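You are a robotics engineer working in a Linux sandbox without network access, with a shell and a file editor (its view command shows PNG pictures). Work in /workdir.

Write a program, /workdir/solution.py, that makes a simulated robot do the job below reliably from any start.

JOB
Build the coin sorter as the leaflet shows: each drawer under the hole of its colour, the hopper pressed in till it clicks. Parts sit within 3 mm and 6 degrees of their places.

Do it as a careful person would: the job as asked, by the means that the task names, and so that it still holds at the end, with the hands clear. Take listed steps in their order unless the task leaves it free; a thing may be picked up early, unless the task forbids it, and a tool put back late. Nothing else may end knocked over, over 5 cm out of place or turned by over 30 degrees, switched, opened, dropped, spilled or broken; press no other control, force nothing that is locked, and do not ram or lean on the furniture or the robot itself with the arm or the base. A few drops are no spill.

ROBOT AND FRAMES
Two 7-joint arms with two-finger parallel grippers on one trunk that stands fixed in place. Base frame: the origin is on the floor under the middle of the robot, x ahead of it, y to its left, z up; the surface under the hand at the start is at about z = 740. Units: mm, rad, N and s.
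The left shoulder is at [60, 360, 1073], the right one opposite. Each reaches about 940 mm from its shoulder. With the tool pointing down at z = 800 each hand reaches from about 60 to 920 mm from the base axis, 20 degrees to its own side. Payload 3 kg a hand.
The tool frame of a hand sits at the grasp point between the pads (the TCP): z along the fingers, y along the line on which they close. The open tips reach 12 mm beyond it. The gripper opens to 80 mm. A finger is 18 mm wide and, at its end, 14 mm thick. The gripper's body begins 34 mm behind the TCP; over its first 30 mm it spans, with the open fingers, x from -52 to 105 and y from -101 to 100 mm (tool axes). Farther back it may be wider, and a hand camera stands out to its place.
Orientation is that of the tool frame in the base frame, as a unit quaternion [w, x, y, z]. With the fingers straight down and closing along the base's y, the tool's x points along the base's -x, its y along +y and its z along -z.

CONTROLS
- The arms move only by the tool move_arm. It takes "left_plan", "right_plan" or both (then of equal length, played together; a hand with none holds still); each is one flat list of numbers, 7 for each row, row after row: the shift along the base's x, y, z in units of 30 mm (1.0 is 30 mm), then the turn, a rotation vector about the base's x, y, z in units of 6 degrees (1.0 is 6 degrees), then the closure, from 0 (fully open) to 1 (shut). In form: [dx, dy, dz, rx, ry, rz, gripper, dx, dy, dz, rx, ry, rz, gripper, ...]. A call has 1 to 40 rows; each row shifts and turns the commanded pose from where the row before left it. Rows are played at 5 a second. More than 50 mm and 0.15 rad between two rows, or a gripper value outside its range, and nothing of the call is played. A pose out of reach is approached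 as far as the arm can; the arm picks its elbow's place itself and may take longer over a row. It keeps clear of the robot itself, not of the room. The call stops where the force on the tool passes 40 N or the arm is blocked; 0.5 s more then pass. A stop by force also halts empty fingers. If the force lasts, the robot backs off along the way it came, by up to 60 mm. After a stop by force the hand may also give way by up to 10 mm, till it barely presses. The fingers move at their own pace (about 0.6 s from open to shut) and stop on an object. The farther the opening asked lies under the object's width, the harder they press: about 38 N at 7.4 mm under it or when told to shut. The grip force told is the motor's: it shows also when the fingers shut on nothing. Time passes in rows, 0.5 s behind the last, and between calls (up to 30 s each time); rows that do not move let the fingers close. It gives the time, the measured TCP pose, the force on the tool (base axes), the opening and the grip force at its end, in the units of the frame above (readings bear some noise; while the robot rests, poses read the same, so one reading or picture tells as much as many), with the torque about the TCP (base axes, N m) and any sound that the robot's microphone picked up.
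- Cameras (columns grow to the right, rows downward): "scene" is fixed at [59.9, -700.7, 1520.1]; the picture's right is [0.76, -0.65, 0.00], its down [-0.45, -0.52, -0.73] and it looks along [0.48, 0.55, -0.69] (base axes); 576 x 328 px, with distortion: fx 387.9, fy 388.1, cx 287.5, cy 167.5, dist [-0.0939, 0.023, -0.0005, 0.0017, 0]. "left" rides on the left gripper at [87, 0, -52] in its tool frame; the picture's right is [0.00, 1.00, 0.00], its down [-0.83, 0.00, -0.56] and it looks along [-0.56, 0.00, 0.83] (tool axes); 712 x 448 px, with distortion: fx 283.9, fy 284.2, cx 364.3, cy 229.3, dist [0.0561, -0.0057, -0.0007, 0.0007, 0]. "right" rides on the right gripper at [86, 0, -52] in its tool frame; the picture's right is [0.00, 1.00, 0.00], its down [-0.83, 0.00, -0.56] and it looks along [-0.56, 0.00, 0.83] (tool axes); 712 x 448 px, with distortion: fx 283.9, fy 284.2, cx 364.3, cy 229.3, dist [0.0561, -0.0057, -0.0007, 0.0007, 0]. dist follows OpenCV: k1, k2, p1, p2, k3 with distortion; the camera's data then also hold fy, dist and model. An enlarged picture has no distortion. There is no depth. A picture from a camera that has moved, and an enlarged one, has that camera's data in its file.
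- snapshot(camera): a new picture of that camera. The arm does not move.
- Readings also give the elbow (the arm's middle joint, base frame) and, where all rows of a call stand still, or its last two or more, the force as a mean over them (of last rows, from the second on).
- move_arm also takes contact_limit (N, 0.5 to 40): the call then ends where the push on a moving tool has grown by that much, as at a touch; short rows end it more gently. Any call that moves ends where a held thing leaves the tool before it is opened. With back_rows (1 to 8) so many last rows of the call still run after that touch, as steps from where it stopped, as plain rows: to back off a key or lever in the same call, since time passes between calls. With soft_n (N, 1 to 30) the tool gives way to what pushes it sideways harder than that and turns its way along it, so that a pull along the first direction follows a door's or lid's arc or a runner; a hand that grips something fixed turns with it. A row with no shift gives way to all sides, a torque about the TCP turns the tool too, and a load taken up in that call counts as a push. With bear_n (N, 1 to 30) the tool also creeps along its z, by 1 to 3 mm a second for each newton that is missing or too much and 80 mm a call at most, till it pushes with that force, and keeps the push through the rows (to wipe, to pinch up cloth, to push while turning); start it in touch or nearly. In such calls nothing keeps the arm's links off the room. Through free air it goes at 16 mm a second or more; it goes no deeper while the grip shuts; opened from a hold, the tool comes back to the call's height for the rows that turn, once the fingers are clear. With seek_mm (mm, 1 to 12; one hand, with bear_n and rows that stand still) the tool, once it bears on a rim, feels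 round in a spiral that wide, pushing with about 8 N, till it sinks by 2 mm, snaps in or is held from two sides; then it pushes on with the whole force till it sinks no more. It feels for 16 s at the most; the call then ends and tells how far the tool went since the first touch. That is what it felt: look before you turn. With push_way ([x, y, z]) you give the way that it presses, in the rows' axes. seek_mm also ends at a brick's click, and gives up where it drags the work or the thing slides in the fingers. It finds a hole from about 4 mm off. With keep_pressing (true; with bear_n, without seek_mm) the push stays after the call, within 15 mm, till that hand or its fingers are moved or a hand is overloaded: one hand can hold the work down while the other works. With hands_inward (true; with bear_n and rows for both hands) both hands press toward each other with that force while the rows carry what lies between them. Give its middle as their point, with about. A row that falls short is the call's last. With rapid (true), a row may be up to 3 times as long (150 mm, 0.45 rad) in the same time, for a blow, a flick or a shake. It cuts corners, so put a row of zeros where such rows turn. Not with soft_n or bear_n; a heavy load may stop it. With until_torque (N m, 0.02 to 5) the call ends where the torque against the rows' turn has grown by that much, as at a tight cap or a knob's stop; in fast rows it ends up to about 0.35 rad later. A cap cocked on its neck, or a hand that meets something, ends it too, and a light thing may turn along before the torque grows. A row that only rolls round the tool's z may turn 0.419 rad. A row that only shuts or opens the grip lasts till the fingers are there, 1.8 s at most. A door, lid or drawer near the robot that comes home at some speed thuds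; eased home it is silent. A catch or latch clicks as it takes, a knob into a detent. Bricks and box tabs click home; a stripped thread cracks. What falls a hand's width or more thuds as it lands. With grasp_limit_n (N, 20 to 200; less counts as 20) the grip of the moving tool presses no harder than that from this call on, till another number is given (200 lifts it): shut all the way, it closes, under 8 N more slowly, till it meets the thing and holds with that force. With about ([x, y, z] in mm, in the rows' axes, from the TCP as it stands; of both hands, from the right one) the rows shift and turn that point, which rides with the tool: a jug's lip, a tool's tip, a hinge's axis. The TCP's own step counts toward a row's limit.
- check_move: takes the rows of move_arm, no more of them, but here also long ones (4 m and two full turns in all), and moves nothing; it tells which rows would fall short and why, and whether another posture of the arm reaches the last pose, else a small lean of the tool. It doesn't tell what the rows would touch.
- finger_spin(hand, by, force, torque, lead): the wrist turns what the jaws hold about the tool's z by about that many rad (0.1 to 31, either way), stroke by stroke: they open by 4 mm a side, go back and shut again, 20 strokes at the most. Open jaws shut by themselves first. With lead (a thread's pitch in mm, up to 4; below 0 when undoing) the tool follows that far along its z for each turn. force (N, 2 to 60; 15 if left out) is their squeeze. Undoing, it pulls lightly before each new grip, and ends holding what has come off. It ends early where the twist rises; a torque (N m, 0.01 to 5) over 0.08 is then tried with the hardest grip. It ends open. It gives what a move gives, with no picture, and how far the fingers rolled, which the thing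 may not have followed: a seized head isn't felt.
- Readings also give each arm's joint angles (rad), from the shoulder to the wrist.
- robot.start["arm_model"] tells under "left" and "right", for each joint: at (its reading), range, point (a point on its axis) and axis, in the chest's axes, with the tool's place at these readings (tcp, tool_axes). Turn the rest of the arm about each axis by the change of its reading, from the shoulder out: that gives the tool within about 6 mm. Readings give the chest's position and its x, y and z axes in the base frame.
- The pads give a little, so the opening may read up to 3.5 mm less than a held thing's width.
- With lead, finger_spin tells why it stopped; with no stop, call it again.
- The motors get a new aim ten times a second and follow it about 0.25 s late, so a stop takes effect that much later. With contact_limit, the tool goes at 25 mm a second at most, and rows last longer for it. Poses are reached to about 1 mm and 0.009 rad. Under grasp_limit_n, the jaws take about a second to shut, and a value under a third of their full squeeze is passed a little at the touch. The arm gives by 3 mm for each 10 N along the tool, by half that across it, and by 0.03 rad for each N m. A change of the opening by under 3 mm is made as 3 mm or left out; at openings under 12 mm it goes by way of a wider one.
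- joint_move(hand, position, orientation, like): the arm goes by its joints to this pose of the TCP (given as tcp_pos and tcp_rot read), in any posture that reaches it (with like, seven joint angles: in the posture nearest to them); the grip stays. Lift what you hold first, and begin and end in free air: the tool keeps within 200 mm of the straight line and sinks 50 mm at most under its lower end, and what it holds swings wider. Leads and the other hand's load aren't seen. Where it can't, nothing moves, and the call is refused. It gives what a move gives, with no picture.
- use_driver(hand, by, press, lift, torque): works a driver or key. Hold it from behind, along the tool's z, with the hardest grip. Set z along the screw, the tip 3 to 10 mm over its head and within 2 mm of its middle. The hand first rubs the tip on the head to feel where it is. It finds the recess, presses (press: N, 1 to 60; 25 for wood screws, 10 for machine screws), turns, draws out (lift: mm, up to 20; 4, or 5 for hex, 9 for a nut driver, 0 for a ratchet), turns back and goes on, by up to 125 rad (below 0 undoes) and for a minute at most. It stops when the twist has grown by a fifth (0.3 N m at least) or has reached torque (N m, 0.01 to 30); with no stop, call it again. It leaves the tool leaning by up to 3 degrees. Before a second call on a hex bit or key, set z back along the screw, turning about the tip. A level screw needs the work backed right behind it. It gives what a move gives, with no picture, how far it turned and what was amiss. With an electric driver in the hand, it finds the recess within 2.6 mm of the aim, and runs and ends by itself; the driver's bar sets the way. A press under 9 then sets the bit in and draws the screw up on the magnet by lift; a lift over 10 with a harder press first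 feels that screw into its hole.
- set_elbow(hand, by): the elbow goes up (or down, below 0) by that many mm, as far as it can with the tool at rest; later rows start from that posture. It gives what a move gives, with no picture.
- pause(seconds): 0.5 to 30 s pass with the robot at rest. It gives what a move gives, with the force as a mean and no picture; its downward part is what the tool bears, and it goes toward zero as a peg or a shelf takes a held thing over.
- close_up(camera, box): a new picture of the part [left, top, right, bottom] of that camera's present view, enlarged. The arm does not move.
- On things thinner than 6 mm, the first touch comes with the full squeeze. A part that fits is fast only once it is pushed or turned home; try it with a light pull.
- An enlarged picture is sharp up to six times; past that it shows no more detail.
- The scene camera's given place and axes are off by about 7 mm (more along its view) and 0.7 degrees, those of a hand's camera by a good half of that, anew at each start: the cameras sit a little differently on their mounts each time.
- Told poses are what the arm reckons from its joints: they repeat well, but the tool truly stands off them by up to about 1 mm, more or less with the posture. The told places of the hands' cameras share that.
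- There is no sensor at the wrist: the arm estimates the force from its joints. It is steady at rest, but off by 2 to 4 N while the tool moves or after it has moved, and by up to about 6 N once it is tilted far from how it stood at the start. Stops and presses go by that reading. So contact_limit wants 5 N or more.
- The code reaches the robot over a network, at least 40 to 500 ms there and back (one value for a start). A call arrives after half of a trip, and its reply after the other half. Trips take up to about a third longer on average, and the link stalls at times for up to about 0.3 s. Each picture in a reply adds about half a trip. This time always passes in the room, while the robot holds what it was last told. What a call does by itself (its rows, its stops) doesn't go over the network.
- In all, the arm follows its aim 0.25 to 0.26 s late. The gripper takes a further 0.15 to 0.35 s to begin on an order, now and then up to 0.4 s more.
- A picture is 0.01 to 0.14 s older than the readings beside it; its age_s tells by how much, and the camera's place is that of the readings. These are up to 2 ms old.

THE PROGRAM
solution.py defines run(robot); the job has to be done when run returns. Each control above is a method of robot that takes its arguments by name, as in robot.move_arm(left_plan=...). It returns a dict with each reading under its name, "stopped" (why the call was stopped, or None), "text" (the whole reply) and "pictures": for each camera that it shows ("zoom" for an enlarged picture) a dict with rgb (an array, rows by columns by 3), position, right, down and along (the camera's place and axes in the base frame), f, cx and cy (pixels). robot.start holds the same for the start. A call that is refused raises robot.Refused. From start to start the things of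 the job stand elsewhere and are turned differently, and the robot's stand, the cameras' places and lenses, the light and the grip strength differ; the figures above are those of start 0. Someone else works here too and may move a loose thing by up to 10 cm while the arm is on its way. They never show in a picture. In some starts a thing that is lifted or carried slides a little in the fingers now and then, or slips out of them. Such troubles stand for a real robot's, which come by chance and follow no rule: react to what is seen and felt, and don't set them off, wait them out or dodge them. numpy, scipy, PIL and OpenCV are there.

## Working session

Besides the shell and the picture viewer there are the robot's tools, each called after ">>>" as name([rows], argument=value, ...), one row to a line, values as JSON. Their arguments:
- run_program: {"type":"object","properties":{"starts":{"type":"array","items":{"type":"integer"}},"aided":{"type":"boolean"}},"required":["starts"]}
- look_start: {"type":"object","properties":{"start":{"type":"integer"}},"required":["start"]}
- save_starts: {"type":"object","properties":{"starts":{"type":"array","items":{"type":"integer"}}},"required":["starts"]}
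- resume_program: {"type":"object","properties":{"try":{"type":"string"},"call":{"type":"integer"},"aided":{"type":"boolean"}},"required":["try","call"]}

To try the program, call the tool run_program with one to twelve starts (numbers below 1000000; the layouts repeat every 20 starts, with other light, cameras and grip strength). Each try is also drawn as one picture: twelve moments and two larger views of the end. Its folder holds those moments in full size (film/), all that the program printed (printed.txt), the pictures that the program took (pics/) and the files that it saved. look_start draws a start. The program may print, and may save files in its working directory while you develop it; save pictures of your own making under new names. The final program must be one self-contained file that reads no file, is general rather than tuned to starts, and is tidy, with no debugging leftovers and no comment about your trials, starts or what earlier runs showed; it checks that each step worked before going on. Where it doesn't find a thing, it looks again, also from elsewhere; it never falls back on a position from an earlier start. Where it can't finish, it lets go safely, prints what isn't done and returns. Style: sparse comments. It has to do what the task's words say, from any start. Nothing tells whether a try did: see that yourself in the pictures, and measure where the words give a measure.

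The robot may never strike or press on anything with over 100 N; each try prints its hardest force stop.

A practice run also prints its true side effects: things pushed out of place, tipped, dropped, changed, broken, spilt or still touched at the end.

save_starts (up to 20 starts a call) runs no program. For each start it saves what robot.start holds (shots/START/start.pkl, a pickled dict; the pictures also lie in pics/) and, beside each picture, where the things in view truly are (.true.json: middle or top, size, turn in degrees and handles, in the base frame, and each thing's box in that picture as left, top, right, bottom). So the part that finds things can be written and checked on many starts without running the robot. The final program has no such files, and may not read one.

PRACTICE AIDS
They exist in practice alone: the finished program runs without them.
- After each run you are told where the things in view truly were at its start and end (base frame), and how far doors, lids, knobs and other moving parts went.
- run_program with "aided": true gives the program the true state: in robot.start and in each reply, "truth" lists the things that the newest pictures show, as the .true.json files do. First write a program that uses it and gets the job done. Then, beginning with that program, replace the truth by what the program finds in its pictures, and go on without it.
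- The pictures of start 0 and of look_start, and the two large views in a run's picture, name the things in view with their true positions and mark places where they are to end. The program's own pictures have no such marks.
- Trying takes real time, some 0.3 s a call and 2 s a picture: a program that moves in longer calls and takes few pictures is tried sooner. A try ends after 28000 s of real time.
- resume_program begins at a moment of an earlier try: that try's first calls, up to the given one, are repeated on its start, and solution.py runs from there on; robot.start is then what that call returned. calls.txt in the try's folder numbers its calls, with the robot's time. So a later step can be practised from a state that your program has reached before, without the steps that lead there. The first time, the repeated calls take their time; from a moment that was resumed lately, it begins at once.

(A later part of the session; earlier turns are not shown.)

View /workdir/m.png

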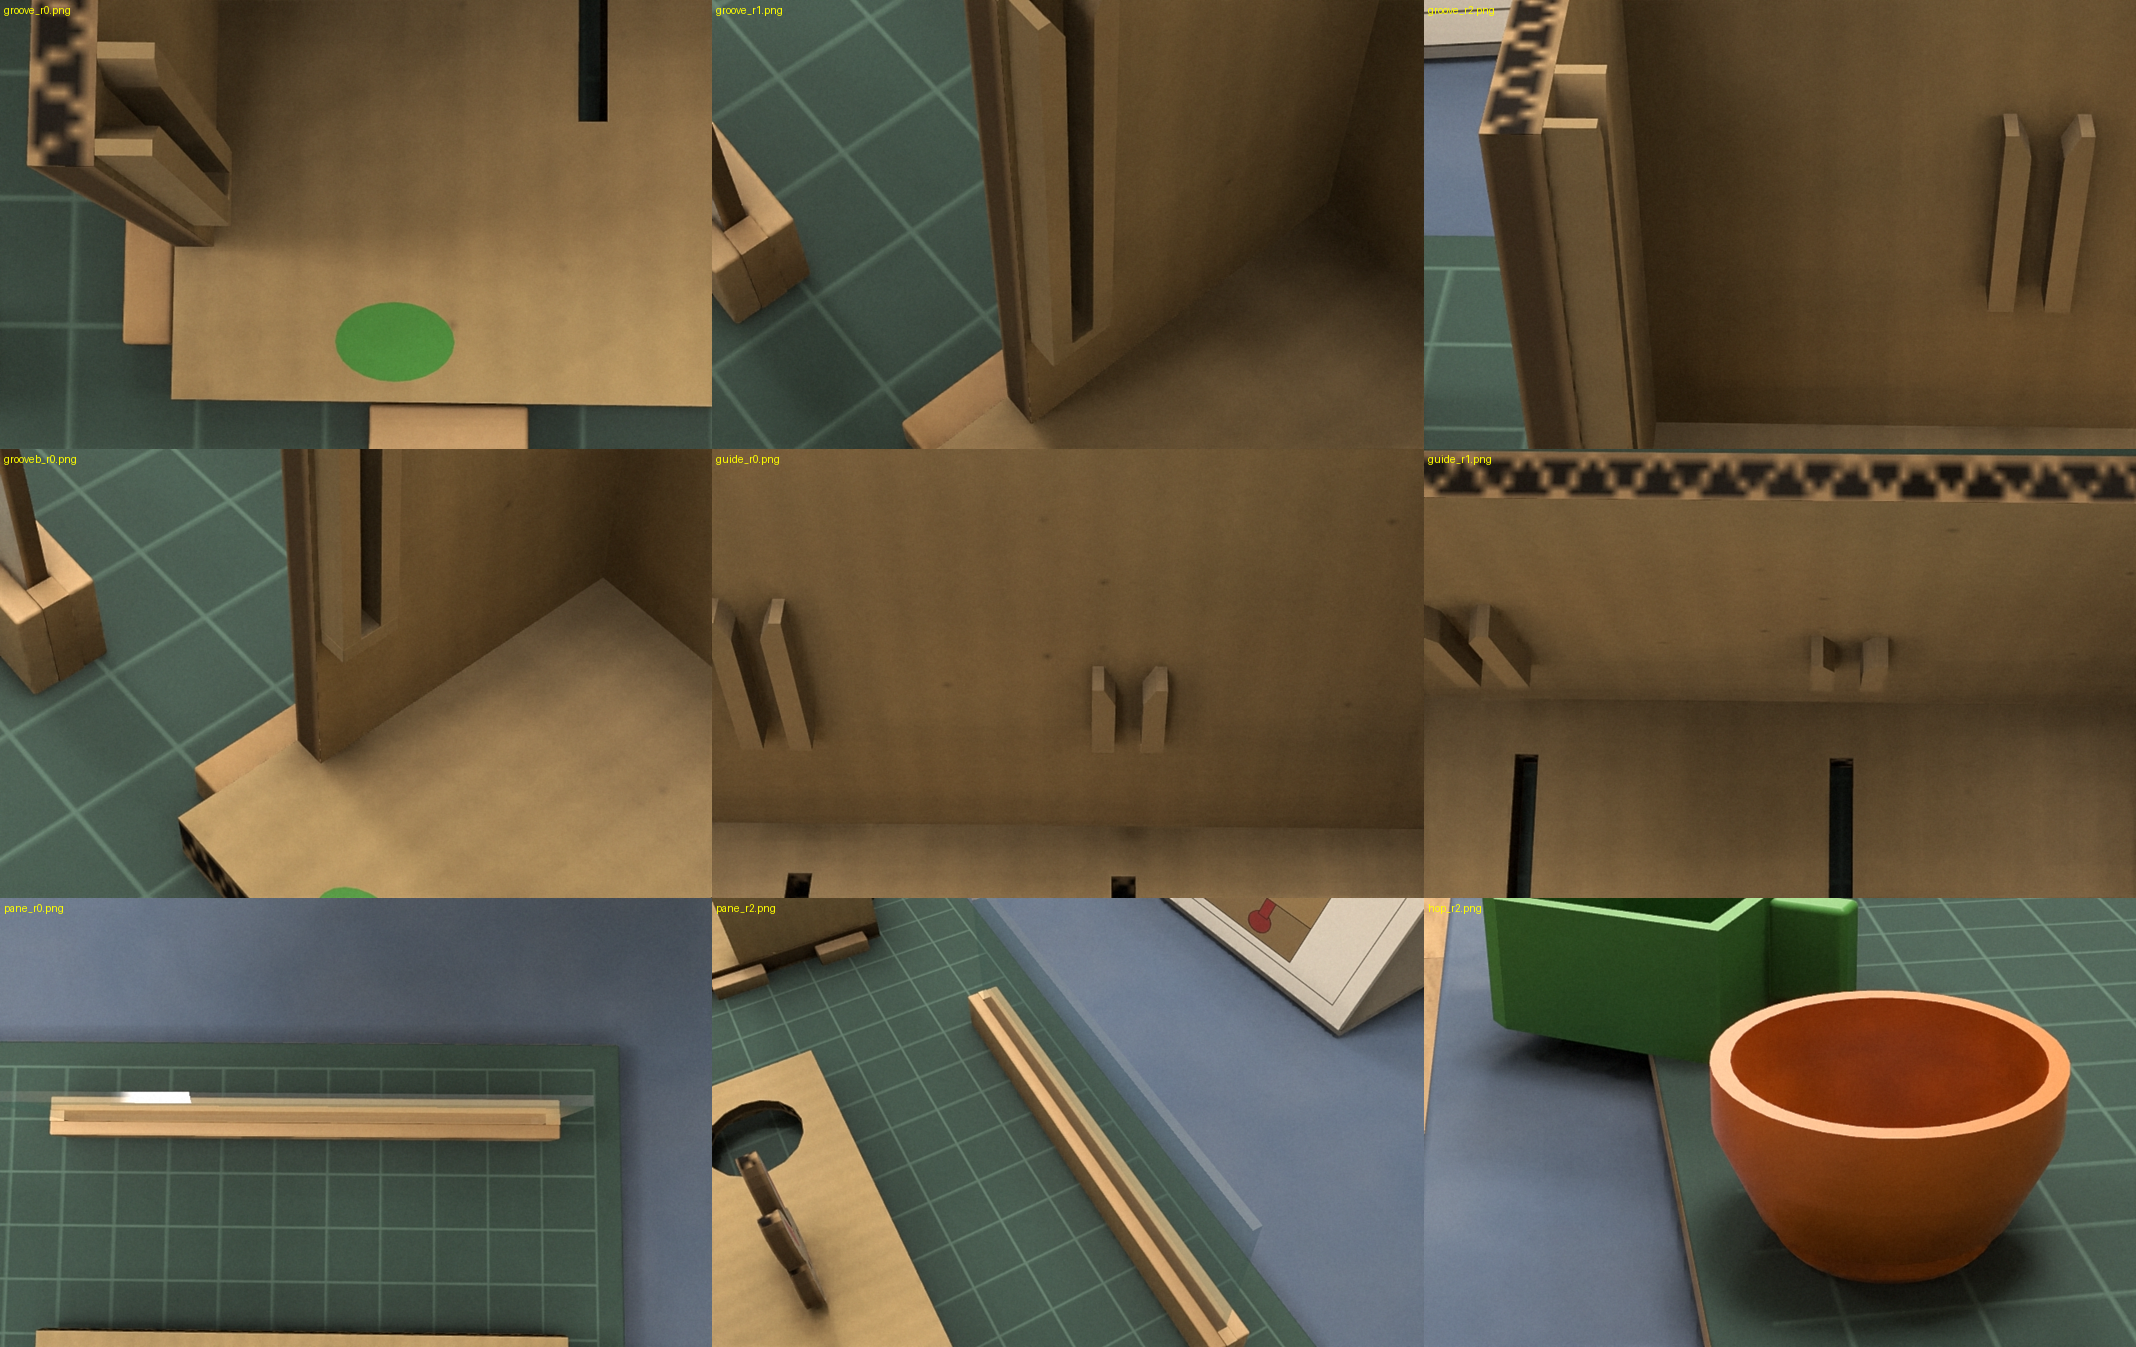

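```bash
cd /workdir; python3 -c "
from PIL import Image
W=Image.new('RGB',(500*4,300*5))
for s in range(20):
    W.paste(Image.open(f'shots/{s}/pics/000_left.png').rotate(180).resize((500,300)),((s%4)*500,(s//4)*300))
W.save('m.png')
import pickle
for s in range(20):
    d=pickle.load(open(f'shots/{s}/start.pkl','rb'))
    print(s,d['left_tcp_pos'],d['left_tcp_rot'],d['right_tcp_pos'],d['right_tcp_rot'],d['chest position'],[(round(p['f']),p['rgb'].shape[:2],p['dist'][0]) for k,p in d['pictures'].items() if k!='scene'])
"
```

```text
0 [405.2, 66.3, 1082.1] [0.0, -0.001, 1.0, 0.0] [545.9, -390.1, 1122.1] [0.0, -0.001, 1.0, 0.0] [-0.2, 0.1, 1073.0] [(284, (448, 712), np.float64(0.0561)), (284, (448, 712), np.float64(0.0561))]
1 [632.1, 250.3, 1114.7] [0.0, 0.0, 1.0, 0.0] [614.7, -268.9, 1076.5] [0.0, -0.001, 1.0, 0.0] [-0.0, 0.1, 1072.9] [(284, (448, 712), np.float64(0.0561)), (284, (448, 712), np.float64(0.0561))]
2 [570.7, 194.5, 1052.2] [0.0, 0.0, 1.0, 0.0] [549.2, -243.4, 1039.4] [0.0, 0.0, 1.0, 0.0] [0.1, 0.1, 1073.0] [(284, (448, 712), np.float64(0.0561)), (284, (448, 712), np.float64(0.0561))]
3 [571.1, 311.9, 1113.9] [0.0, 0.001, 1.0, 0.0] [612.7, -238.7, 1114.9] [0.0, 0.0, 1.0, 0.0] [-0.0, -0.0, 1072.9] [(284, (448, 712), np.float64(0.0561)), (284, (448, 712), np.float64(0.0561))]
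4 [503.8, 165.9, 1071.7] [0.0, 0.0, 1.0, 0.0] [475.5, -226.9, 1036.3] [0.0, 0.0, 1.0, 0.0] [0.0, -0.1, 1073.0] [(284, (448, 712), np.float64(0.0561)), (284, (448, 712), np.float64(0.0561))]
5 [637.8, 116.7, 1022.3] [0.0, 0.0, 1.0, 0.0] [452.5, -246.4, 1027.9] [0.0, 0.0, 1.0, 0.0] [0.1, 0.0, 1073.0] [(284, (448, 712), np.float64(0.0561)), (284, (448, 712), np.float64(0.0561))]
6 [581.4, 185.6, 1041.4] [0.0, 0.0, 1.0, 0.0] [625.4, -266.0, 1067.1] [0.0, 0.0, 1.0, 0.0] [0.1, 0.1, 1073.0] [(284, (448, 712), np.float64(0.0561)), (284, (448, 712), np.float64(0.0561))]
7 [651.3, 125.1, 1070.6] [0.0, -0.001, 1.0, 0.0] [464.9, -297.0, 1076.8] [0.0, 0.0, 1.0, 0.001] [0.1, 0.1, 1073.1] [(284, (448, 712), np.float64(0.0561)), (284, (448, 712), np.float64(0.0561))]
8 [546.8, 230.5, 1030.1] [0.0, -0.001, 1.0, 0.0] [519.0, -146.2, 1040.3] [0.0, -0.001, 1.0, 0.0] [-0.0, 0.1, 1072.7] [(284, (448, 712), np.float64(0.0561)), (284, (448, 712), np.float64(0.0561))]
9 [611.4, 233.1, 1040.8] [0.0, 0.0, 1.0, 0.0] [524.8, -252.8, 1102.4] [0.0, 0.0, 1.0, 0.0] [-0.1, -0.1, 1073.0] [(284, (448, 712), np.float64(0.0561)), (284, (448, 712), np.float64(0.0561))]
10 [501.3, 158.5, 1056.3] [-0.001, 0.0, 1.0, 0.0] [555.6, -294.8, 1086.0] [0.002, 0.0, 1.0, 0.001] [0.0, -0.1, 1073.2] [(284, (448, 712), np.float64(0.0561)), (284, (448, 712), np.float64(0.0561))]
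11 [569.2, 301.1, 1075.0] [0.0, 0.0, 1.0, 0.0] [542.3, -238.8, 1125.6] [0.0, 0.0, 1.0, 0.0] [-0.1, -0.1, 1072.9] [(284, (448, 712), np.float64(0.0561)), (284, (448, 712), np.float64(0.0561))]
12 [599.2, 106.3, 1100.2] [-0.001, 0.001, 1.0, 0.0] [564.6, -322.3, 1109.4] [0.0, 0.0, 1.0, 0.0] [-0.1, 0.0, 1073.1] [(284, (448, 712), np.float64(0.0561)), (284, (448, 712), np.float64(0.0561))]
13 [513.0, 138.4, 1045.9] [0.0, 0.0, 1.0, 0.0] [520.5, -303.4, 1027.0] [0.0, 0.0, 1.0, 0.0] [-0.1, -0.1, 1073.0] [(284, (448, 712), np.float64(0.0561)), (284, (448, 712), np.float64(0.0561))]
14 [571.9, 177.5, 1053.3] [0.0, 0.0, 1.0, 0.0] [630.9, -271.5, 1034.8] [0.0, 0.0, 1.0, 0.0] [0.1, 0.1, 1073.0] [(284, (448, 712), np.float64(0.0561)), (284, (448, 712), np.float64(0.0561))]
15 [502.5, 156.1, 1082.5] [0.0, 0.0, 1.0, 0.0] [511.3, -391.5, 1073.5] [0.0, 0.0, 1.0, 0.0] [0.2, 0.2, 1073.1] [(284, (448, 712), np.float64(0.0561)), (284, (448, 712), np.float64(0.0561))]
16 [406.4, 57.7, 1089.1] [0.001, -0.001, 1.0, -0.001] [502.3, -299.1, 1110.5] [0.0, 0.001, 1.0, 0.001] [0.1, -0.1, 1073.1] [(284, (448, 712), np.float64(0.0561)), (284, (448, 712), np.float64(0.0561))]
17 [533.0, 201.7, 1019.9] [0.0, 0.0, 1.0, 0.001] [500.6, -362.9, 1097.7] [0.0, 0.0, 1.0, 0.0] [-0.1, 0.0, 1073.1] [(284, (448, 712), np.float64(0.0561)), (284, (448, 712), np.float64(0.0561))]
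18 [611.6, 329.6, 1095.0] [0.0, 0.0, 1.0, 0.0] [572.3, -172.1, 1090.5] [0.0, 0.0, 1.0, 0.0] [-0.2, 0.0, 1073.0] [(284, (448, 712), np.float64(0.0561)), (284, (448, 712), np.float64(0.0561))]
19 [488.7, 252.5, 1088.5] [0.001, 0.0, 1.0, 0.0] [520.8, -221.1, 1121.2] [0.0, 0.0, 1.0, 0.0] [-0.1, 0.0, 1073.0] [(284, (448, 712), np.float64(0.0561)), (284, (448, 712), np.float64(0.0561))]
```

View /workdir/m.png

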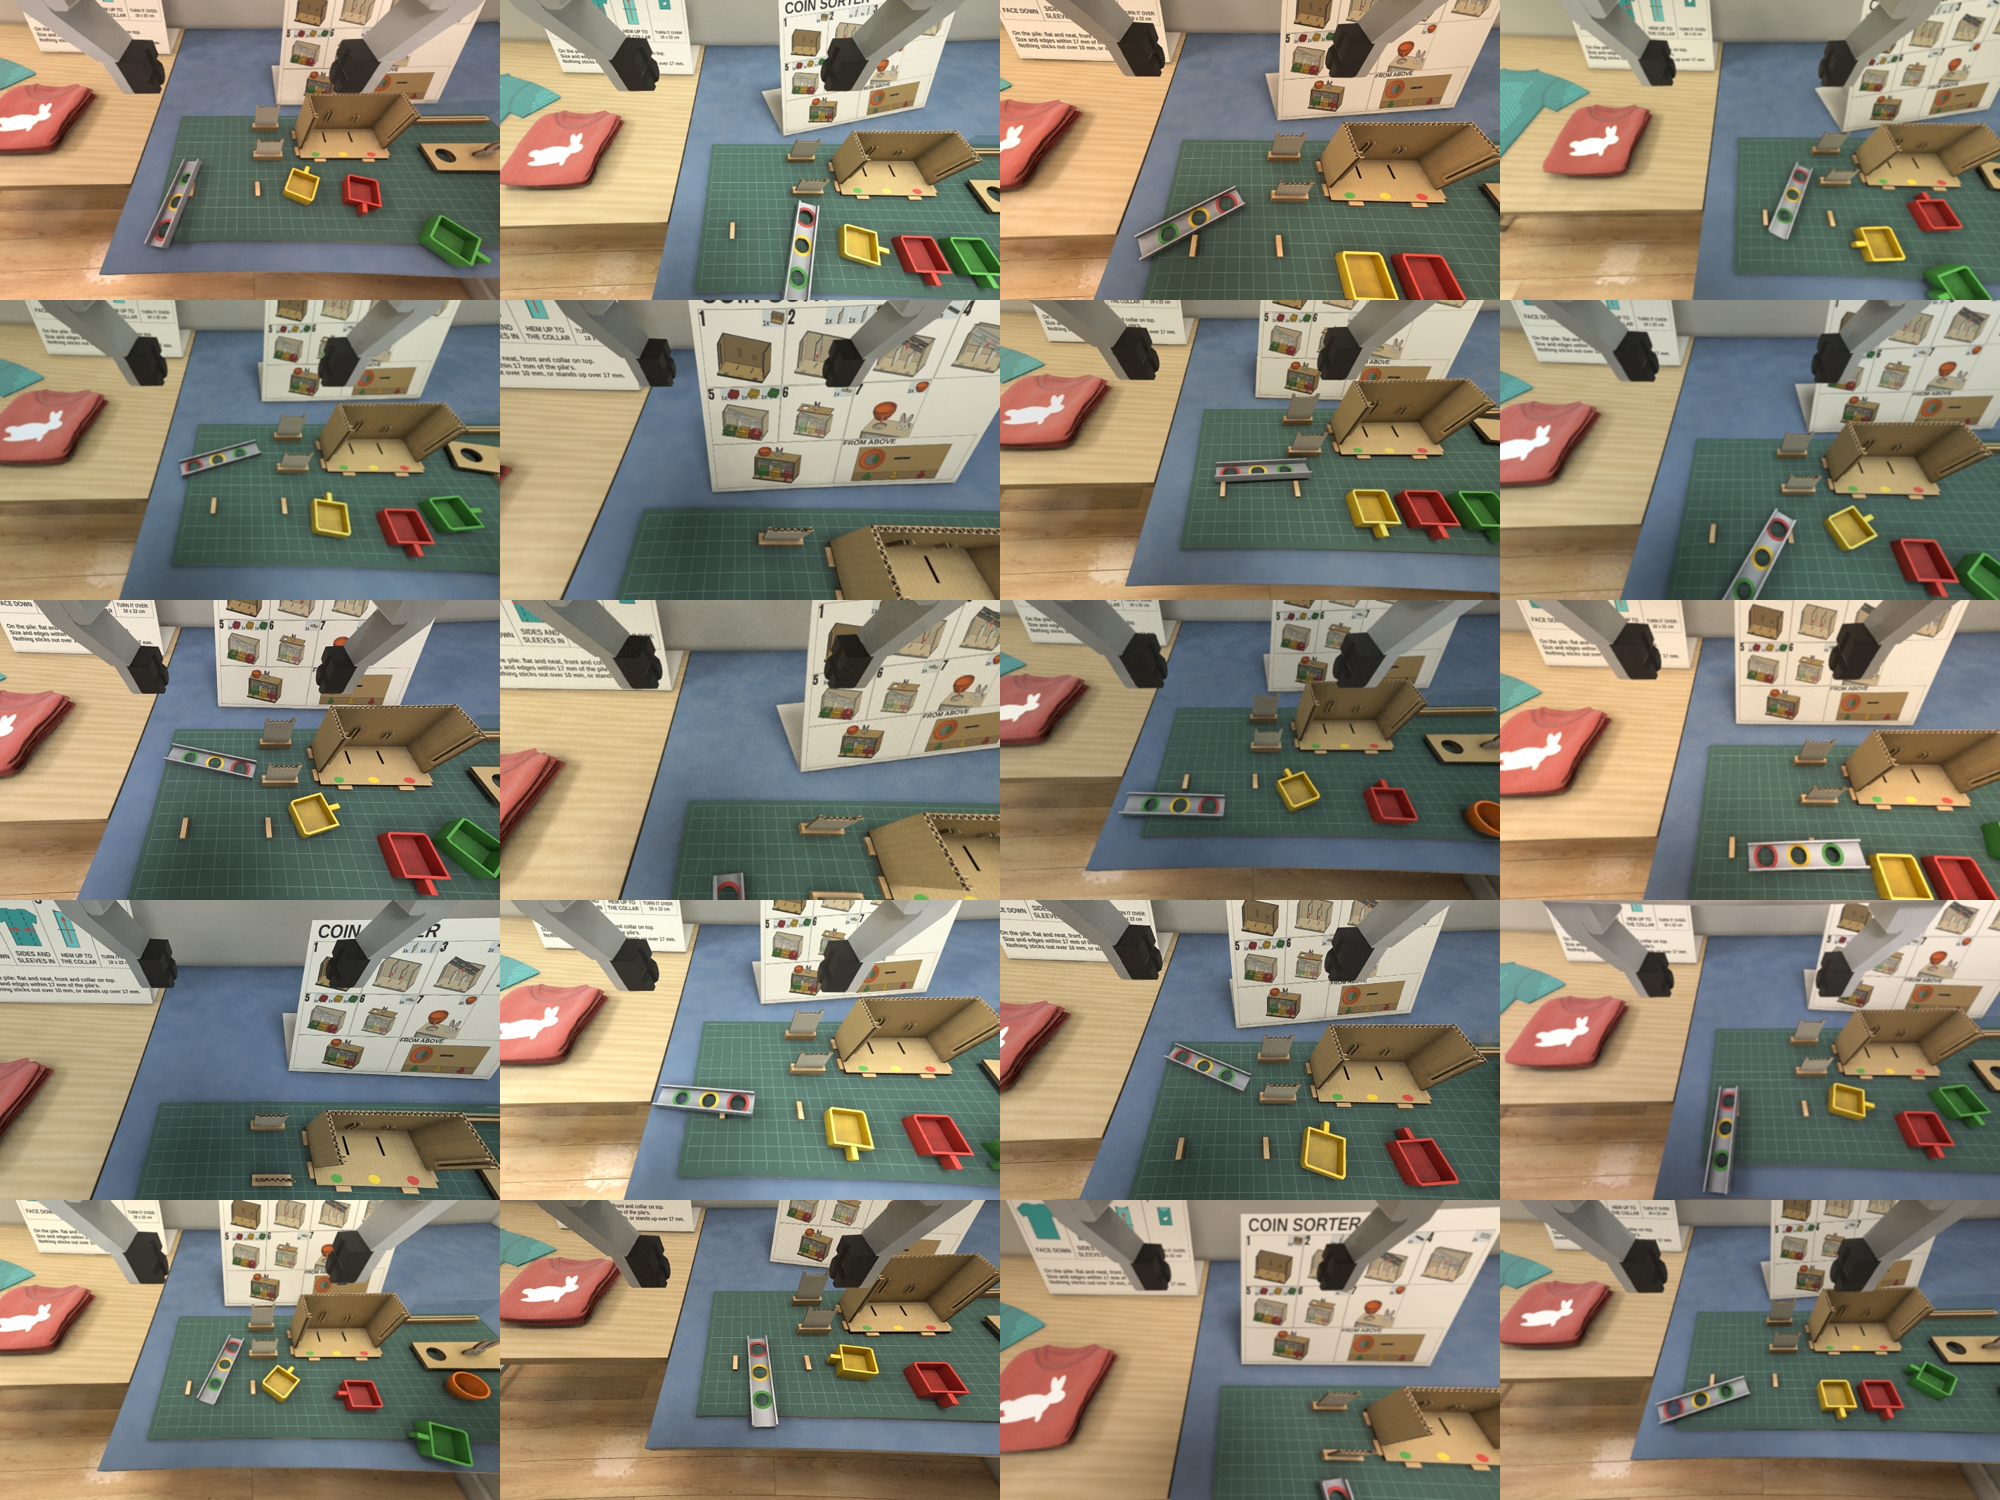

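```bash
cd /workdir; cat > dev/off.py <<'E'
import numpy as np, cv2, pickle, glob
from scipy.spatial.transform import Rotation as Rot
from scipy.optimize import least_squares
def rv(v): return Rot.from_rotvec(v).as_matrix()
class V:
    def __init__(s,path):
        p=pickle.load(open(path,'rb')); s.p=p; s.name=path.split('/')[-1][:-4]
        s.rgb=p['rgb']; s.img=cv2.GaussianBlur(p['rgb'].astype(np.float32),(0,0),0.8)
        A=np.array([p['right'],p['down'],p['along']]).T; u,_,vt=np.linalg.svd(A); s.A0=u@vt
        s.c0=np.array(p['position'],float); s.f=p['f']; s.cc=np.array([p['cx'],p['cy']]); s.hand=p.get('hand'); s.set(np.zeros(6))
    def set(s,k,j=None):
        s.c=s.c0+s.A0@k[:3]; s.A=s.A0@rv(k[3:]/300)
        if j is not None: s.c=s.c+j[:3]; s.A=rv(j[3:]/300)@s.A
    def proj(s,P):
        q=(np.asarray(P)-s.c)@s.A; return s.cc+s.f*q[...,:2]/q[...,2:]
    def ray(s,uv):
        d=np.append((np.asarray(uv)-s.cc)/s.f,1)@s.A.T; return d/np.linalg.norm(d)
    def plane(s,uv,ax,val):
        d=s.ray(uv); return s.c+d*(val-s.c[ax])/d[ax]
    def flip(s,uv): return np.array([s.rgb.shape[1]-1-uv[0],s.rgb.shape[0]-1-uv[1]])
class M:
    def __init__(s): s.sol=[]; s.P=[]; s.T=[]; s.tag=[]
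    def line(s,a,b,n=8,tag=''):
        a,b=np.array(a,float),np.array(b,float); t=((np.arange(n)+1)/(n+1))[:,None]
        s.P+=list(a+(b-a)*t); s.T+=[(b-a)/np.linalg.norm(b-a)]*n; s.tag+=[tag]*n
    def ring(s,c,rx,ry,n=20,tag=''):
        for a in np.arange(n)*2*np.pi/n:
            s.P.append(np.array(c)+[rx*np.cos(a),ry*np.sin(a),0]); t=np.array([-rx*np.sin(a),ry*np.cos(a),0]); s.T.append(t/np.linalg.norm(t)); s.tag.append(tag)
    def loop(s,pts,n=8,tag=''):
        for a,b in zip(pts,list(pts[1:])+[pts[0]]): s.line(a,b,n,tag)
    def prism(s,poly,ax,lo,hi,n=0,tag=''):
        poly=np.array(poly,float); ins=lambda p,v:np.insert(p,ax,v,axis=-1)
        e=np.roll(poly,-1,0)-poly; N=np.c_[e[:,1],-e[:,0]]; N/=np.linalg.norm(N,axis=1)[:,None]
        N*=np.sign(((poly-poly.mean(0))*N).sum(1))[:,None]
        I=np.eye(3)[ax]; s.sol.append((np.vstack([ins(N,0),I,-I]),np.r_[(N*poly).sum(1),hi,-lo]))
        if n:
            s.loop(ins(poly,lo),n,tag); s.loop(ins(poly,hi),n,tag)
            for p in poly: s.line(ins(p,lo),ins(p,hi),n,tag)
    def box(s,x,y,z,n=0,tag=''):
        s.prism([(x[0],y[0]),(x[1],y[0]),(x[1],y[1]),(x[0],y[1])],2,min(z),max(z),n,tag)
    def done(s): s.P=np.array(s.P); s.T=np.array(s.T); s.tag=np.array(s.tag); return s
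    def vis(s,eye):
        D=eye-s.P; ok=np.ones(len(D),bool)
        for N,o in s.sol:
            a=(o-0.12)-s.P@N.T; b=D@N.T
            with np.errstate(all='ignore'): t=a/b
            t0=np.where(b<0,t,0).max(1).clip(0); t1=np.where(b>0,t,1).min(1).clip(None,1)
            ok&=~(t0<t1)
        return ok
def measure(v,P,T,rng,thr=3.0):
    u=v.proj(P); t=v.proj(P+T*0.5)-u; L=np.linalg.norm(t,axis=1); t/=L[:,None]+1e-9; n=np.c_[-t[:,1],t[:,0]]
    H,W=v.img.shape[:2]; s=np.arange(-2*rng-2,2*rng+3)*0.5
    prof=0
    for k in (-2,-1,0,1,2):
        g=(u+t*k)[:,None]+s[None,:,None]*n[:,None]
        prof=prof+cv2.remap(v.img,g[...,0].astype(np.float32),g[...,1].astype(np.float32),cv2.INTER_CUBIC)/5
    G=np.linalg.norm(prof[:,2:]-prof[:,:-2],axis=2); s=s[1:-1]
    pk=(G[:,1:-1]>=G[:,:-2])&(G[:,1:-1]>G[:,2:])
    sc=np.where(pk,np.sqrt(G[:,1:-1])*np.exp(-0.5*(s[1:-1]/(0.6*rng))**2),0); i=sc.argmax(1)+1; r=np.arange(len(u))
    a,b,c=G[r,i-1],G[r,i],G[r,i+1]; d=s[i]+0.25*(a-c)/np.minimum(a-2*b+c,-1e-6)
    ok=(sc.max(1)>0)&(b>thr)&(u[:,0]>rng+4)&(u[:,0]<W-rng-4)&(u[:,1]>rng+4)&(u[:,1]<H-rng-4)&(L>0.12*v.f/np.linalg.norm(P-v.c,axis=1))
    return ok,u+n*d[:,None],n,np.minimum(b/12,1)
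def draw(v,P,col=(255,0,255),im=None,s=2):
    if im is None: im=cv2.resize(v.rgb[...,::-1],None,fx=s,fy=s,interpolation=cv2.INTER_CUBIC)
    for u in v.proj(P): cv2.circle(im,(int(round(((u[0]+.5)*s-.5)*4)),int(round(((u[1]+.5)*s-.5)*4))),5,col,-1,cv2.LINE_AA,2)
    return im
def pose(x): return rv(np.array(x[3:6])/100),np.array(x[:3])
def fit(build,par,free,x,views,K,rngs,cal=False,jit=0.3,J=None,xfree=range(6)):
    par=dict(par); x=np.array(x,float); hands=sorted(K) if cal else []; xfree=list(xfree)
    J=J if J is not None else {}
    for v in views: J.setdefault(v.name,np.zeros(6))
    def unpack(z):
        p=dict(par); p.update(zip(free,z)); i=len(free); xx=x.copy(); xx[xfree]=z[i:i+len(xfree)]; i+=len(xfree)
        k=dict(K)
        for h in hands: k[h]=z[i:i+6]; i+=6
        return p,xx,k,{v.name:np.r_[z[i+3*j:i+3*j+3],0,0,0] for j,v in enumerate(views)}
    z=np.r_[[par[f] for f in free],x[xfree],*[K[h] for h in hands],*[J[v.name][:3] for v in views]]; z0=z.copy()
    cache={}
    def mk(p):
        key=tuple(p.values())
        if key not in cache: cache[key]=build(p)
        return cache[key]
    for rng in rngs:
        p,xx,k,j=unpack(z); m=mk(p); R,t=pose(xx); obs=[]
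        for v in views:
            v.set(k[v.hand],j[v.name]); idx=np.where(m.vis((v.c-t)@R))[0]
            ok,q,n,w=measure(v,m.P[idx]@R.T+t,m.T[idx]@R.T,rng); obs.append((idx[ok],q[ok],n[ok],w[ok]))
        def res(z):
            p,xx,k,j=unpack(z); R,t=pose(xx); P=mk(p).P@R.T+t; out=[]
            for v,(i,q,n,w) in zip(views,obs):
                v.set(k[v.hand],j[v.name]); out.append(((v.proj(P[i])-q)*n).sum(1))
            return np.concatenate(out)
        r=res(z); Jm=np.array([(res(z+1e-3*e)-r)/1e-3 for e in np.eye(len(z))]).T
        W=np.concatenate([o[3] for o in obs]); pr=np.r_[[0.05]*(len(z)-3*len(views)),[2.0/jit**2]*(3*len(views))]; zt=z0.copy(); zt[len(z)-3*len(views):]=0
        d=np.zeros(len(z))
        for it in range(8):
            e=r+Jm@d; w=W/(1+(e/max(0.5,rng/5))**2)
            Hs=Jm.T@(Jm*w[:,None])+np.diag(pr); d=-np.linalg.solve(Hs,Jm.T@(w*r)+pr*(z-zt))
        z=z+d; e=res(z)
    print('n',len(e),'med',np.median(abs(e)).round(3),'inl',(abs(e)<1).mean().round(2))
    p,xx,k,j=unpack(z); J.update(j); sd=np.sqrt(np.diag(np.linalg.inv(Hs)))
    print({f:(round(float(p[f]),2),round(float(s),2)) for f,s in zip(free,sd)}); print('pose',xx.round(2))
    return p,xx,k,J
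def show(build,p,x,views,out='m.png',cols=2,s=1.5):
    m=build(p); R,t=pose(x); ims=[draw(v,(m.P@R.T+t)[m.vis((v.c-t)@R)],s=s)[::-1,::-1] for v in views]
    h=min(i.shape[0] for i in ims); w=min(i.shape[1] for i in ims); ims=[i[:h,:w] for i in ims]
    while len(ims)%cols: ims.append(ims[0]*0)
    cv2.imwrite(out,np.vstack([np.hstack(ims[i:i+cols]) for i in range(0,len(ims),cols)]))
E
cat > cal1.py <<'E'
import sys; sys.path.insert(0,'dev')
from off import *
vs=[V(f) for f in sorted(glob.glob('runs/005_start2/case_*.pkl'))]
obs=[]
for v in vs:
    hsv=cv2.cvtColor(v.img/255,cv2.COLOR_RGB2HSV); H,S=hsv[...,0],hsv[...,1]
    for k,(m,y) in enumerate((((H>80)&(H<140)&(S>.35),59),((H>38)&(H<60)&(S>.65),0),(((H<12)|(H>340))&(S>.5),-59))):
        n,l,st,ce=cv2.connectedComponentsWithStats(m.astype(np.uint8)); u=v.proj(np.array([647-36,-49+y,757.]))
        c=[(np.linalg.norm(ce[i]-u),i) for i in range(1,n) if 300<st[i,4]<1500]
        if c and min(c)[0]<25: obs.append((v,k,ce[min(c)[1]])); print(v.name,k,st[min(c)[1],4],round(min(c)[0],1),end=' | ')
def res(z):
    out=[]
    for v,k,u in obs:
        v.set(z[:6] if v.hand=='left' else z[6:12]); out+=list(v.proj(z[12+3*k:15+3*k])-u)
    return np.array(out)
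s=least_squares(res,np.r_[np.zeros(12),611,10,757,611,-49,757,611,-108,757],loss='soft_l1'); print(); print(s.x.round(2).reshape(-1,3)); print(np.median(abs(s.fun)))
pickle.dump({'left':s.x[:6],'right':s.x[6:12]},open('K.pkl','wb'))
for v in vs: v.set(s.x[:6] if v.hand=='left' else s.x[6:12])
E
python3 cal1.py
```

```text
case_l0 0 598 4.6 | case_l0 1 689 5.0 | case_l0 2 597 6.9 | case_l1 0 648 5.3 | case_l1 1 727 5.4 | case_l1 2 642 7.1 | case_l2 0 554 6.7 | case_l2 1 556 6.2 | case_l2 2 552 6.7 | case_l3 0 622 4.8 | case_l3 1 511 5.1 | case_l3 2 398 5.8 | case_l4 0 637 4.4 | case_l4 1 560 5.6 | case_l4 2 393 6.7 | case_l5 0 607 2.4 | case_l5 1 675 4.9 | case_l5 2 556 7.2 | case_l6 0 610 2.0 | case_l6 1 651 3.3 | case_l6 2 575 5.5 | case_l7 0 605 3.2 | case_l7 1 648 2.2 | case_l7 2 599 3.6 | case_l8 0 608 2.8 | case_l8 1 593 4.8 | case_l8 2 439 6.5 | case_l9 0 587 5.4 | case_l9 1 771 4.7 | case_l9 2 615 6.3 | case_r0 0 651 7.2 | case_r0 1 669 7.4 | case_r0 2 626 8.4 | case_r1 0 773 7.4 | case_r1 1 804 7.6 | case_r1 2 742 8.5 | case_r10 0 472 11.0 | case_r10 1 678 8.4 | case_r10 2 577 8.2 | case_r2 0 704 7.3 | case_r2 1 652 7.7 | case_r2 2 693 8.7 | case_r3 0 540 7.8 | case_r3 1 612 8.3 | case_r3 2 830 9.0 | case_r4 0 500 8.3 | case_r4 1 631 8.9 | case_r4 2 773 9.5 | case_r5 0 615 8.4 | case_r5 1 654 9.0 | case_r5 2 633 9.6 | case_r6 0 631 11.2 | case_r6 1 635 10.7 | case_r6 2 616 10.4 | case_r7 0 647 12.7 | case_r7 1 631 11.4 | case_r7 2 606 10.6 | case_r8 0 518 8.5 | case_r8 1 642 9.0 | case_r8 2 678 9.4 | case_r9 0 735 9.1 | case_r9 1 763 7.4 | case_r9 2 608 8.1 | 
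[[-1.5200e+00 -1.5500e+00  6.7700e+00]
 [ 3.7000e-01  1.8300e+00 -3.4000e-01]
 [-1.4500e+00  1.7200e+00  2.1700e+00]
 [ 1.8700e+00  5.0000e+00  2.6200e+00]
 [ 6.1135e+02  1.0280e+01  7.5933e+02]
 [ 6.1124e+02 -4.8250e+01  7.5919e+02]
 [ 6.1110e+02 -1.0688e+02  7.5912e+02]]
0.2988073459996947
```

```bash
cd /workdir; cat > cal2.py <<'E'
import sys; sys.path.insert(0,'dev')
from off import *
np.set_printoptions(suppress=True,linewidth=170)
K=pickle.load(open('K.pkl','rb'))
vs=[V(f) for f in sorted(glob.glob('runs/005_start2/case*_*.pkl'))]
par=dict(hw=93,xf=-45,xb=45,xs=-22,xi=39,yi=87,zf=759,top=865,dx=-36,dy=58.6,da=6,db=9,s0=-2,s1=28,sy=29.6,sw=2.3)
def case(p):
    g=type('o',(),p); m=M()
    m.box((g.xf,g.xb),(-g.hw,g.hw),(747,g.zf)); m.box((g.xi,g.xb),(-g.hw,g.hw),(g.zf,g.top))
    m.line((g.xf,-g.hw,g.zf),(g.xf,g.hw,g.zf),30)
    m.line((g.xi,-g.yi,g.zf),(g.xi,g.yi,g.zf),20)
    m.line((g.xi,-g.yi,g.top),(g.xi,g.yi,g.top),20);m.line((g.xb,-g.hw,g.top),(g.xb,g.hw,g.top),20)
    for s in (1,-1):
        m.box((g.xs,g.xb),(s*g.yi,s*g.hw),(g.zf,g.top)); m.box((-21,-11),(s*g.yi,s*81),(788,858))
        m.line((g.xf,s*g.hw,g.zf),(g.xs,s*g.hw,g.zf),6)
        m.line((g.xs,s*g.hw,g.zf),(g.xs,s*g.hw,g.top),12)
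        m.line((g.xs,s*g.yi,g.zf),(g.xs,s*g.yi,785),4)
        m.line((g.xs,s*g.yi,g.zf),(g.xs,s*g.hw,g.zf),2)
        m.line((g.xs,s*g.yi,g.top),(g.xs,s*g.hw,g.top),2)
        m.line((g.xs,s*g.yi,g.zf),(g.xi,s*g.yi,g.zf),8)
        m.line((g.xs,s*g.hw,g.top),(g.xb,s*g.hw,g.top),10)
        m.line((g.xs,s*g.yi,g.top),(g.xi,s*g.yi,g.top),10)
        for a in (1,-1): m.line((g.s0,s*g.sy+a*g.sw,g.zf),(g.s1,s*g.sy+a*g.sw,g.zf),10)
        for a in (g.s0,g.s1): m.line((a,s*g.sy-g.sw/2,g.zf),(a,s*g.sy+g.sw/2,g.zf),2)
    for y in (-1,0,1): m.ring((g.dx,y*g.dy,g.zf),g.da,g.db,20)
    return m.done()
if __name__=='__main__':
    free=[k for k in par if k not in('xf',)]
    p,x,K,J=fit(case,par,free,[647,-48.3,0,0,0,0],vs,K,[6,4,3,2,2],cal=True,jit=0.1,xfree=[0,1,5])
    print(K); print(np.array([j[:3] for j in J.values()]).round(2).T)
    pickle.dump((p,x,K),open('K2.pkl','wb'))
    show(case,p,x,[vs[i] for i in (1,4,14,22)])
E
python3 cal2.py
```

```text
n 5442 med 0.192 inl 0.94
{'hw': (91.59, 0.05), 'xb': (43.76, 0.06), 'xs': (-22.23, 0.04), 'xi': (37.8, 0.05), 'yi': (85.71, 0.05), 'zf': (758.9, 0.08), 'top': (865.18, 0.09), 'dx': (-36.02, 0.03), 'dy': (58.62, 0.04), 'da': (5.83, 0.02), 'db': (8.7, 0.03), 's0': (-2.77, 0.06), 's1': (27.07, 0.07), 'sy': (29.28, 0.02), 'sw': (2.09, 0.02)}
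pose [647.29 -48.25   0.     0.     0.    -0.1 ]
{'left': array([ 0.36125079, -4.09062173,  7.96228462, -1.70433032,  0.25682379, -1.09256279]), 'right': array([-0.25785988, -0.45948605,  2.36526438, -0.08617203,  3.9513513 ,  1.85205421])}
[[-0.03  0.03 -0.18 -0.01 -0.13 -0.   -0.19 -0.2  -0.03  0.01  0.01  0.01 -0.12  0.06  0.04  0.05 -0.01  0.12  0.24  0.11  0.14 -0.    0.09]
 [ 0.12  0.03 -0.13 -0.03  0.2  -0.   -0.15 -0.11  0.07  0.01  0.14  0.14  0.15  0.02 -0.02  0.19  0.03 -0.16 -0.16  0.07 -0.08 -0.17 -0.16]
 [-0.05  0.03 -0.09  0.06 -0.13 -0.04 -0.02  0.02 -0.03  0.01 -0.    0.01 -0.04  0.05 -0.    0.09  0.02 -0.02 -0.01  0.01  0.12  0.02 -0.  ]]
```

View /workdir/m.png

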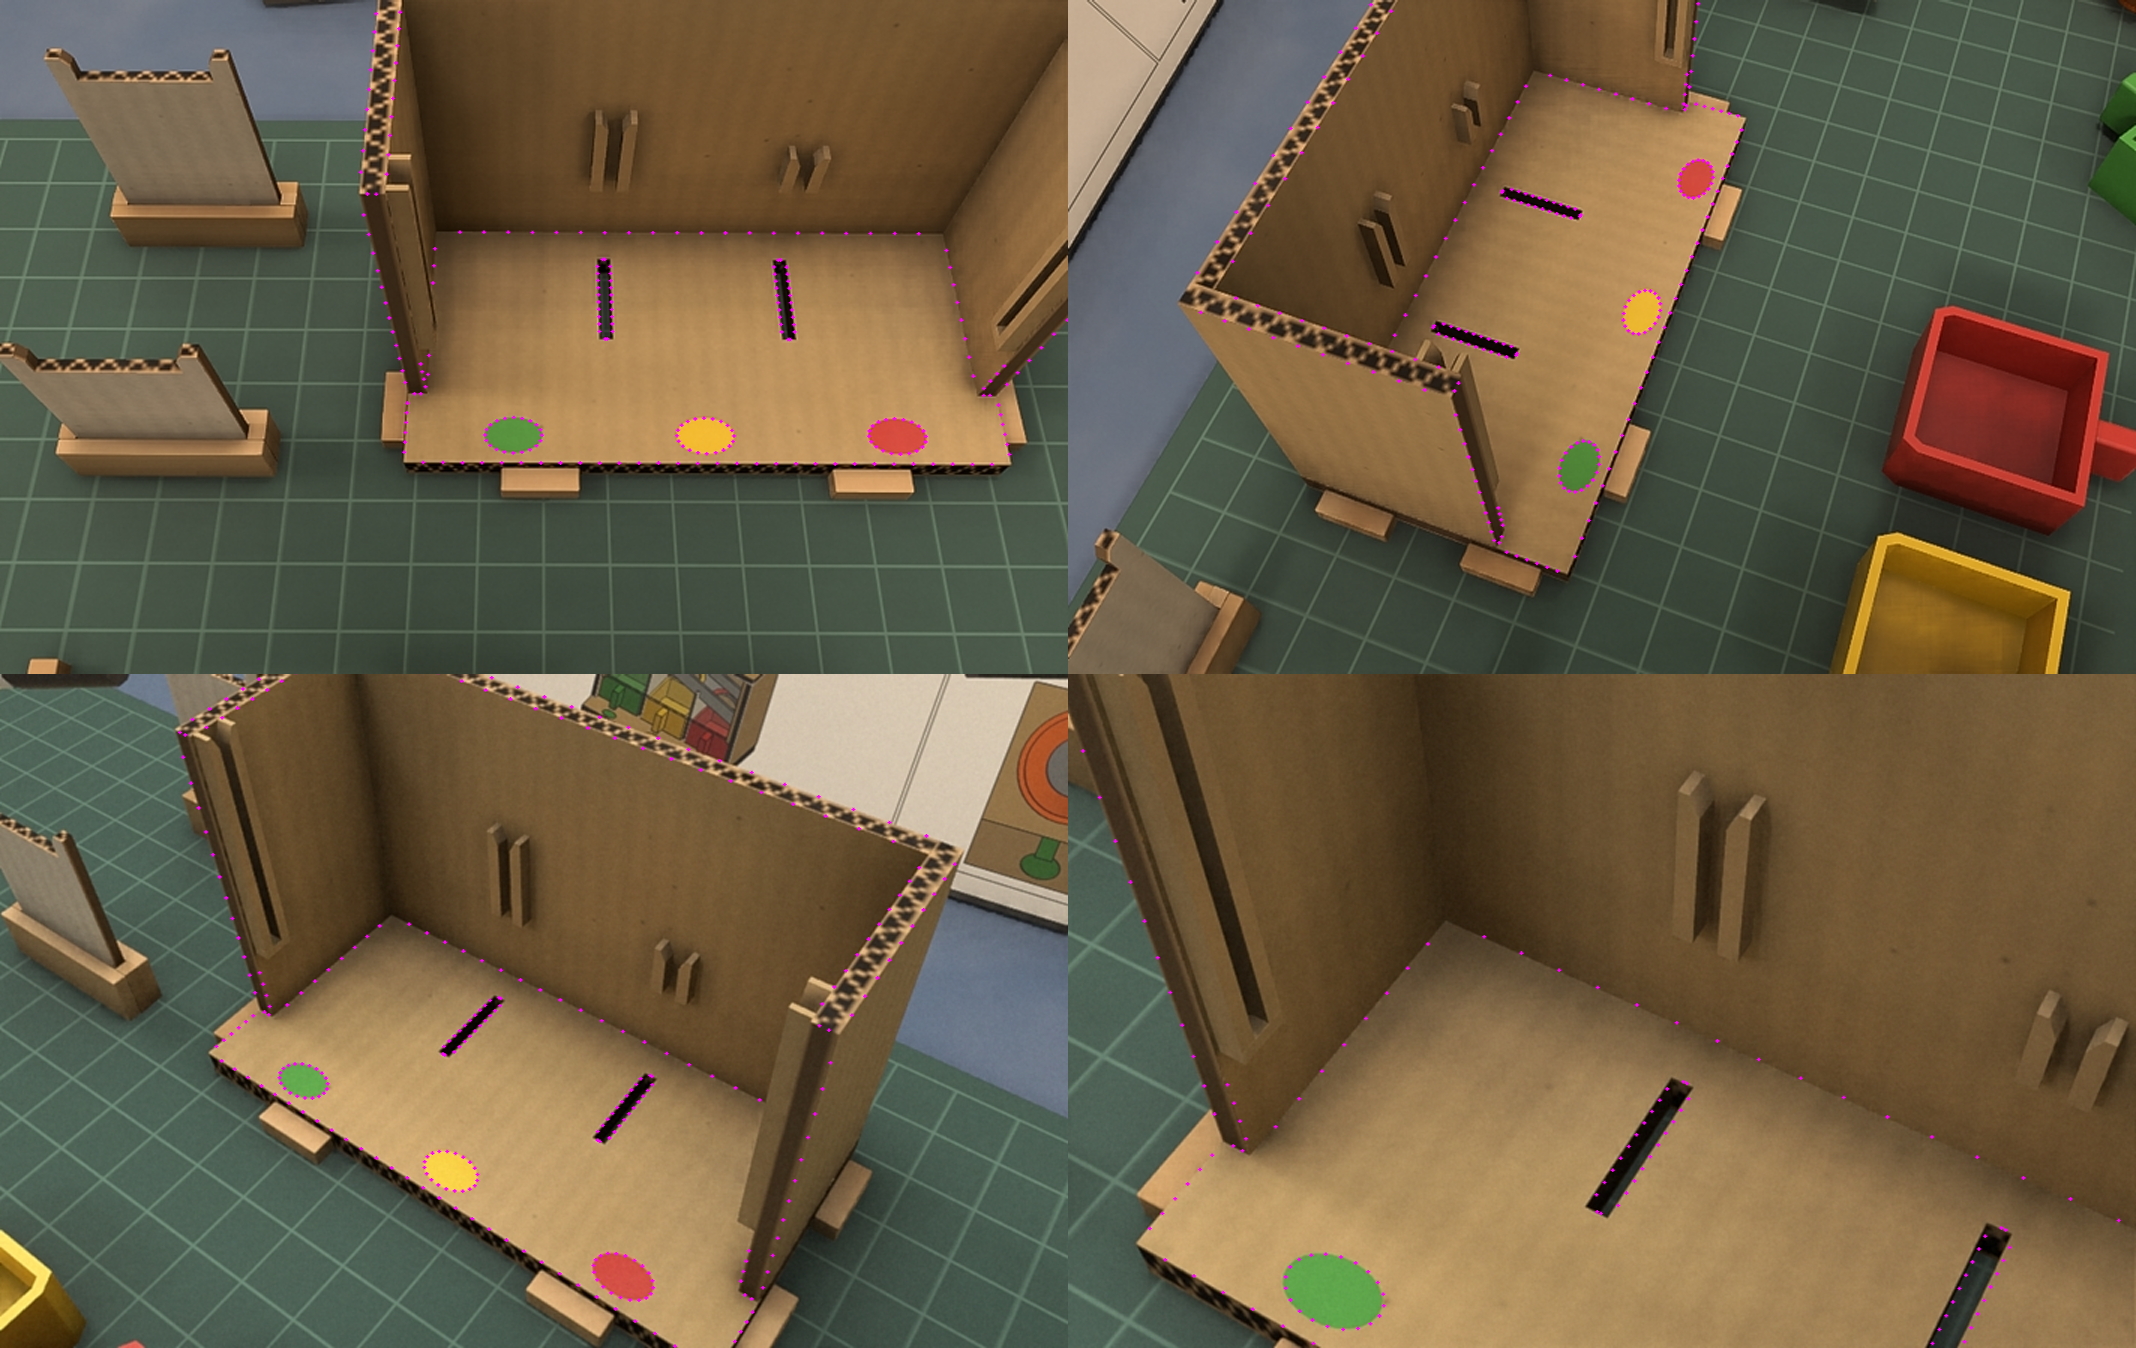

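```bash
cd /workdir; python3 - <<'E'
import re
s=open('dev/off.py').read()
s=s.replace("s.f=p['f']; s.cc=np.array([p['cx'],p['cy']]); s.hand=p.get('hand'); s.set(np.zeros(6))","s.f0=p['f']; s.cc0=np.array([p['cx'],p['cy']]); s.hand=p.get('hand'); s.set(np.zeros(NK))")
s=s.replace("s.A=s.A0@rv(k[3:]/300)","s.A=s.A0@rv(k[3:6]/300); s.f=s.f0*(1+np.array([k[6],k[6]+k[7]])/300); s.cc=s.cc0+k[8:10]*s.f0/300")
s=s.replace("0.12*v.f/","0.12*v.f0/").replace("z[i:i+6]; i+=6","z[i:i+NK]; i+=NK").replace("def rv(v)","NK=10\ndef rv(v)")
open('dev/off.py','w').write(s)
s=open('cal2.py').read()
s=s.replace("K=pickle.load(open('K.pkl','rb'))","K={h:np.r_[k,0,0,0,0] for h,k in pickle.load(open('K.pkl','rb')).items()}")
s=s.replace("par=dict(","vs+=[V(f) for f in sorted(glob.glob('runs/005_start2/g*_r*.pkl'))]\npar=dict(",1).replace("[6,4,3,2,2]","[6,6,4,3,2,2]").replace("print(K);","[print(h,k.round(2)) for h,k in K.items()];")
open('cal2.py','w').write(s)
E
python3 cal2.py; cat runs/005_start2/pics/000_left.json runs/005_start2/pics/000_right.json
```

```text
n 5577 med 0.205 inl 0.94
{'hw': (91.65, 0.05), 'xb': (43.79, 0.06), 'xs': (-22.24, 0.04), 'xi': (37.85, 0.05), 'yi': (85.77, 0.05), 'zf': (758.88, 0.08), 'top': (865.05, 0.09), 'dx': (-36.02, 0.03), 'dy': (58.67, 0.04), 'da': (5.83, 0.02), 'db': (8.71, 0.03), 's0': (-2.75, 0.06), 's1': (27.12, 0.07), 'sy': (29.31, 0.02), 'sw': (2.09, 0.02)}
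pose [647.3  -48.27   0.     0.     0.    -0.11]
left [ 0.4  -4.41  9.16 -1.38 -0.33 -1.08 -1.48  0.5  -0.58 -0.62]
right [-0.57 -0.73  3.09  0.15  5.21  2.   -0.86  0.16  1.01 -0.48]
[[-0.02  0.04 -0.17 -0.01 -0.12 -0.01 -0.21 -0.19 -0.03  0.01  0.05  0.02 -0.08  0.07  0.04  0.04 -0.03  0.09  0.23  0.09  0.15  0.02  0.1   0.    0.01 -0.    0.01
  -0.   -0.08]
 [ 0.12  0.07 -0.14 -0.03  0.2  -0.   -0.12 -0.08  0.09  0.05  0.11  0.12  0.14 -0.   -0.03  0.17  0.02 -0.14 -0.18  0.04 -0.09 -0.16 -0.19 -0.08 -0.   -0.04  0.
   0.    0.13]
 [-0.05  0.01 -0.09  0.05 -0.11 -0.02 -0.01  0.01 -0.02  0.01 -0.    0.01 -0.02  0.04 -0.01  0.08  0.02  0.01  0.    0.    0.12  0.03 -0.01 -0.01  0.   -0.01  0.
  -0.   -0.02]]
{"position": [485.2, 194.4, 1105.1], "right": [-0.0001, 1.0, 0.0005], "down": [0.8273, -0.0002, 0.5617], "along": [0.5617, 0.0005, -0.8273], "f": 283.9, "cx": 364.3, "cy": 229.3, "fy": 284.2, "dist": [0.0561, -0.0057, -0.0007, 0.0007, 0], "model": "radial", "age_s": 0.033}{"position": [462.4, -243.0, 1092.1], "right": [-0.0012, 1.0, 0.0], "down": [0.8267, 0.001, 0.5625], "along": [0.5625, 0.0007, -0.8267], "f": 283.9, "cx": 364.3, "cy": 229.3, "fy": 284.2, "dist": [0.0561, -0.0057, -0.0007, 0.0007, 0], "model": "radial", "age_s": 0.024}
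```

```bash
cd /workdir; cat > cal3.py <<'E'
from cal2 import *
p,x,K=pickle.load(open('K2.pkl','rb'))
for v in vs: v.set(K[v.hand])
show(case,p,x,vs[-6:],cols=3,s=1)
E
python3 cal3.py
```

```text
(no output)
```

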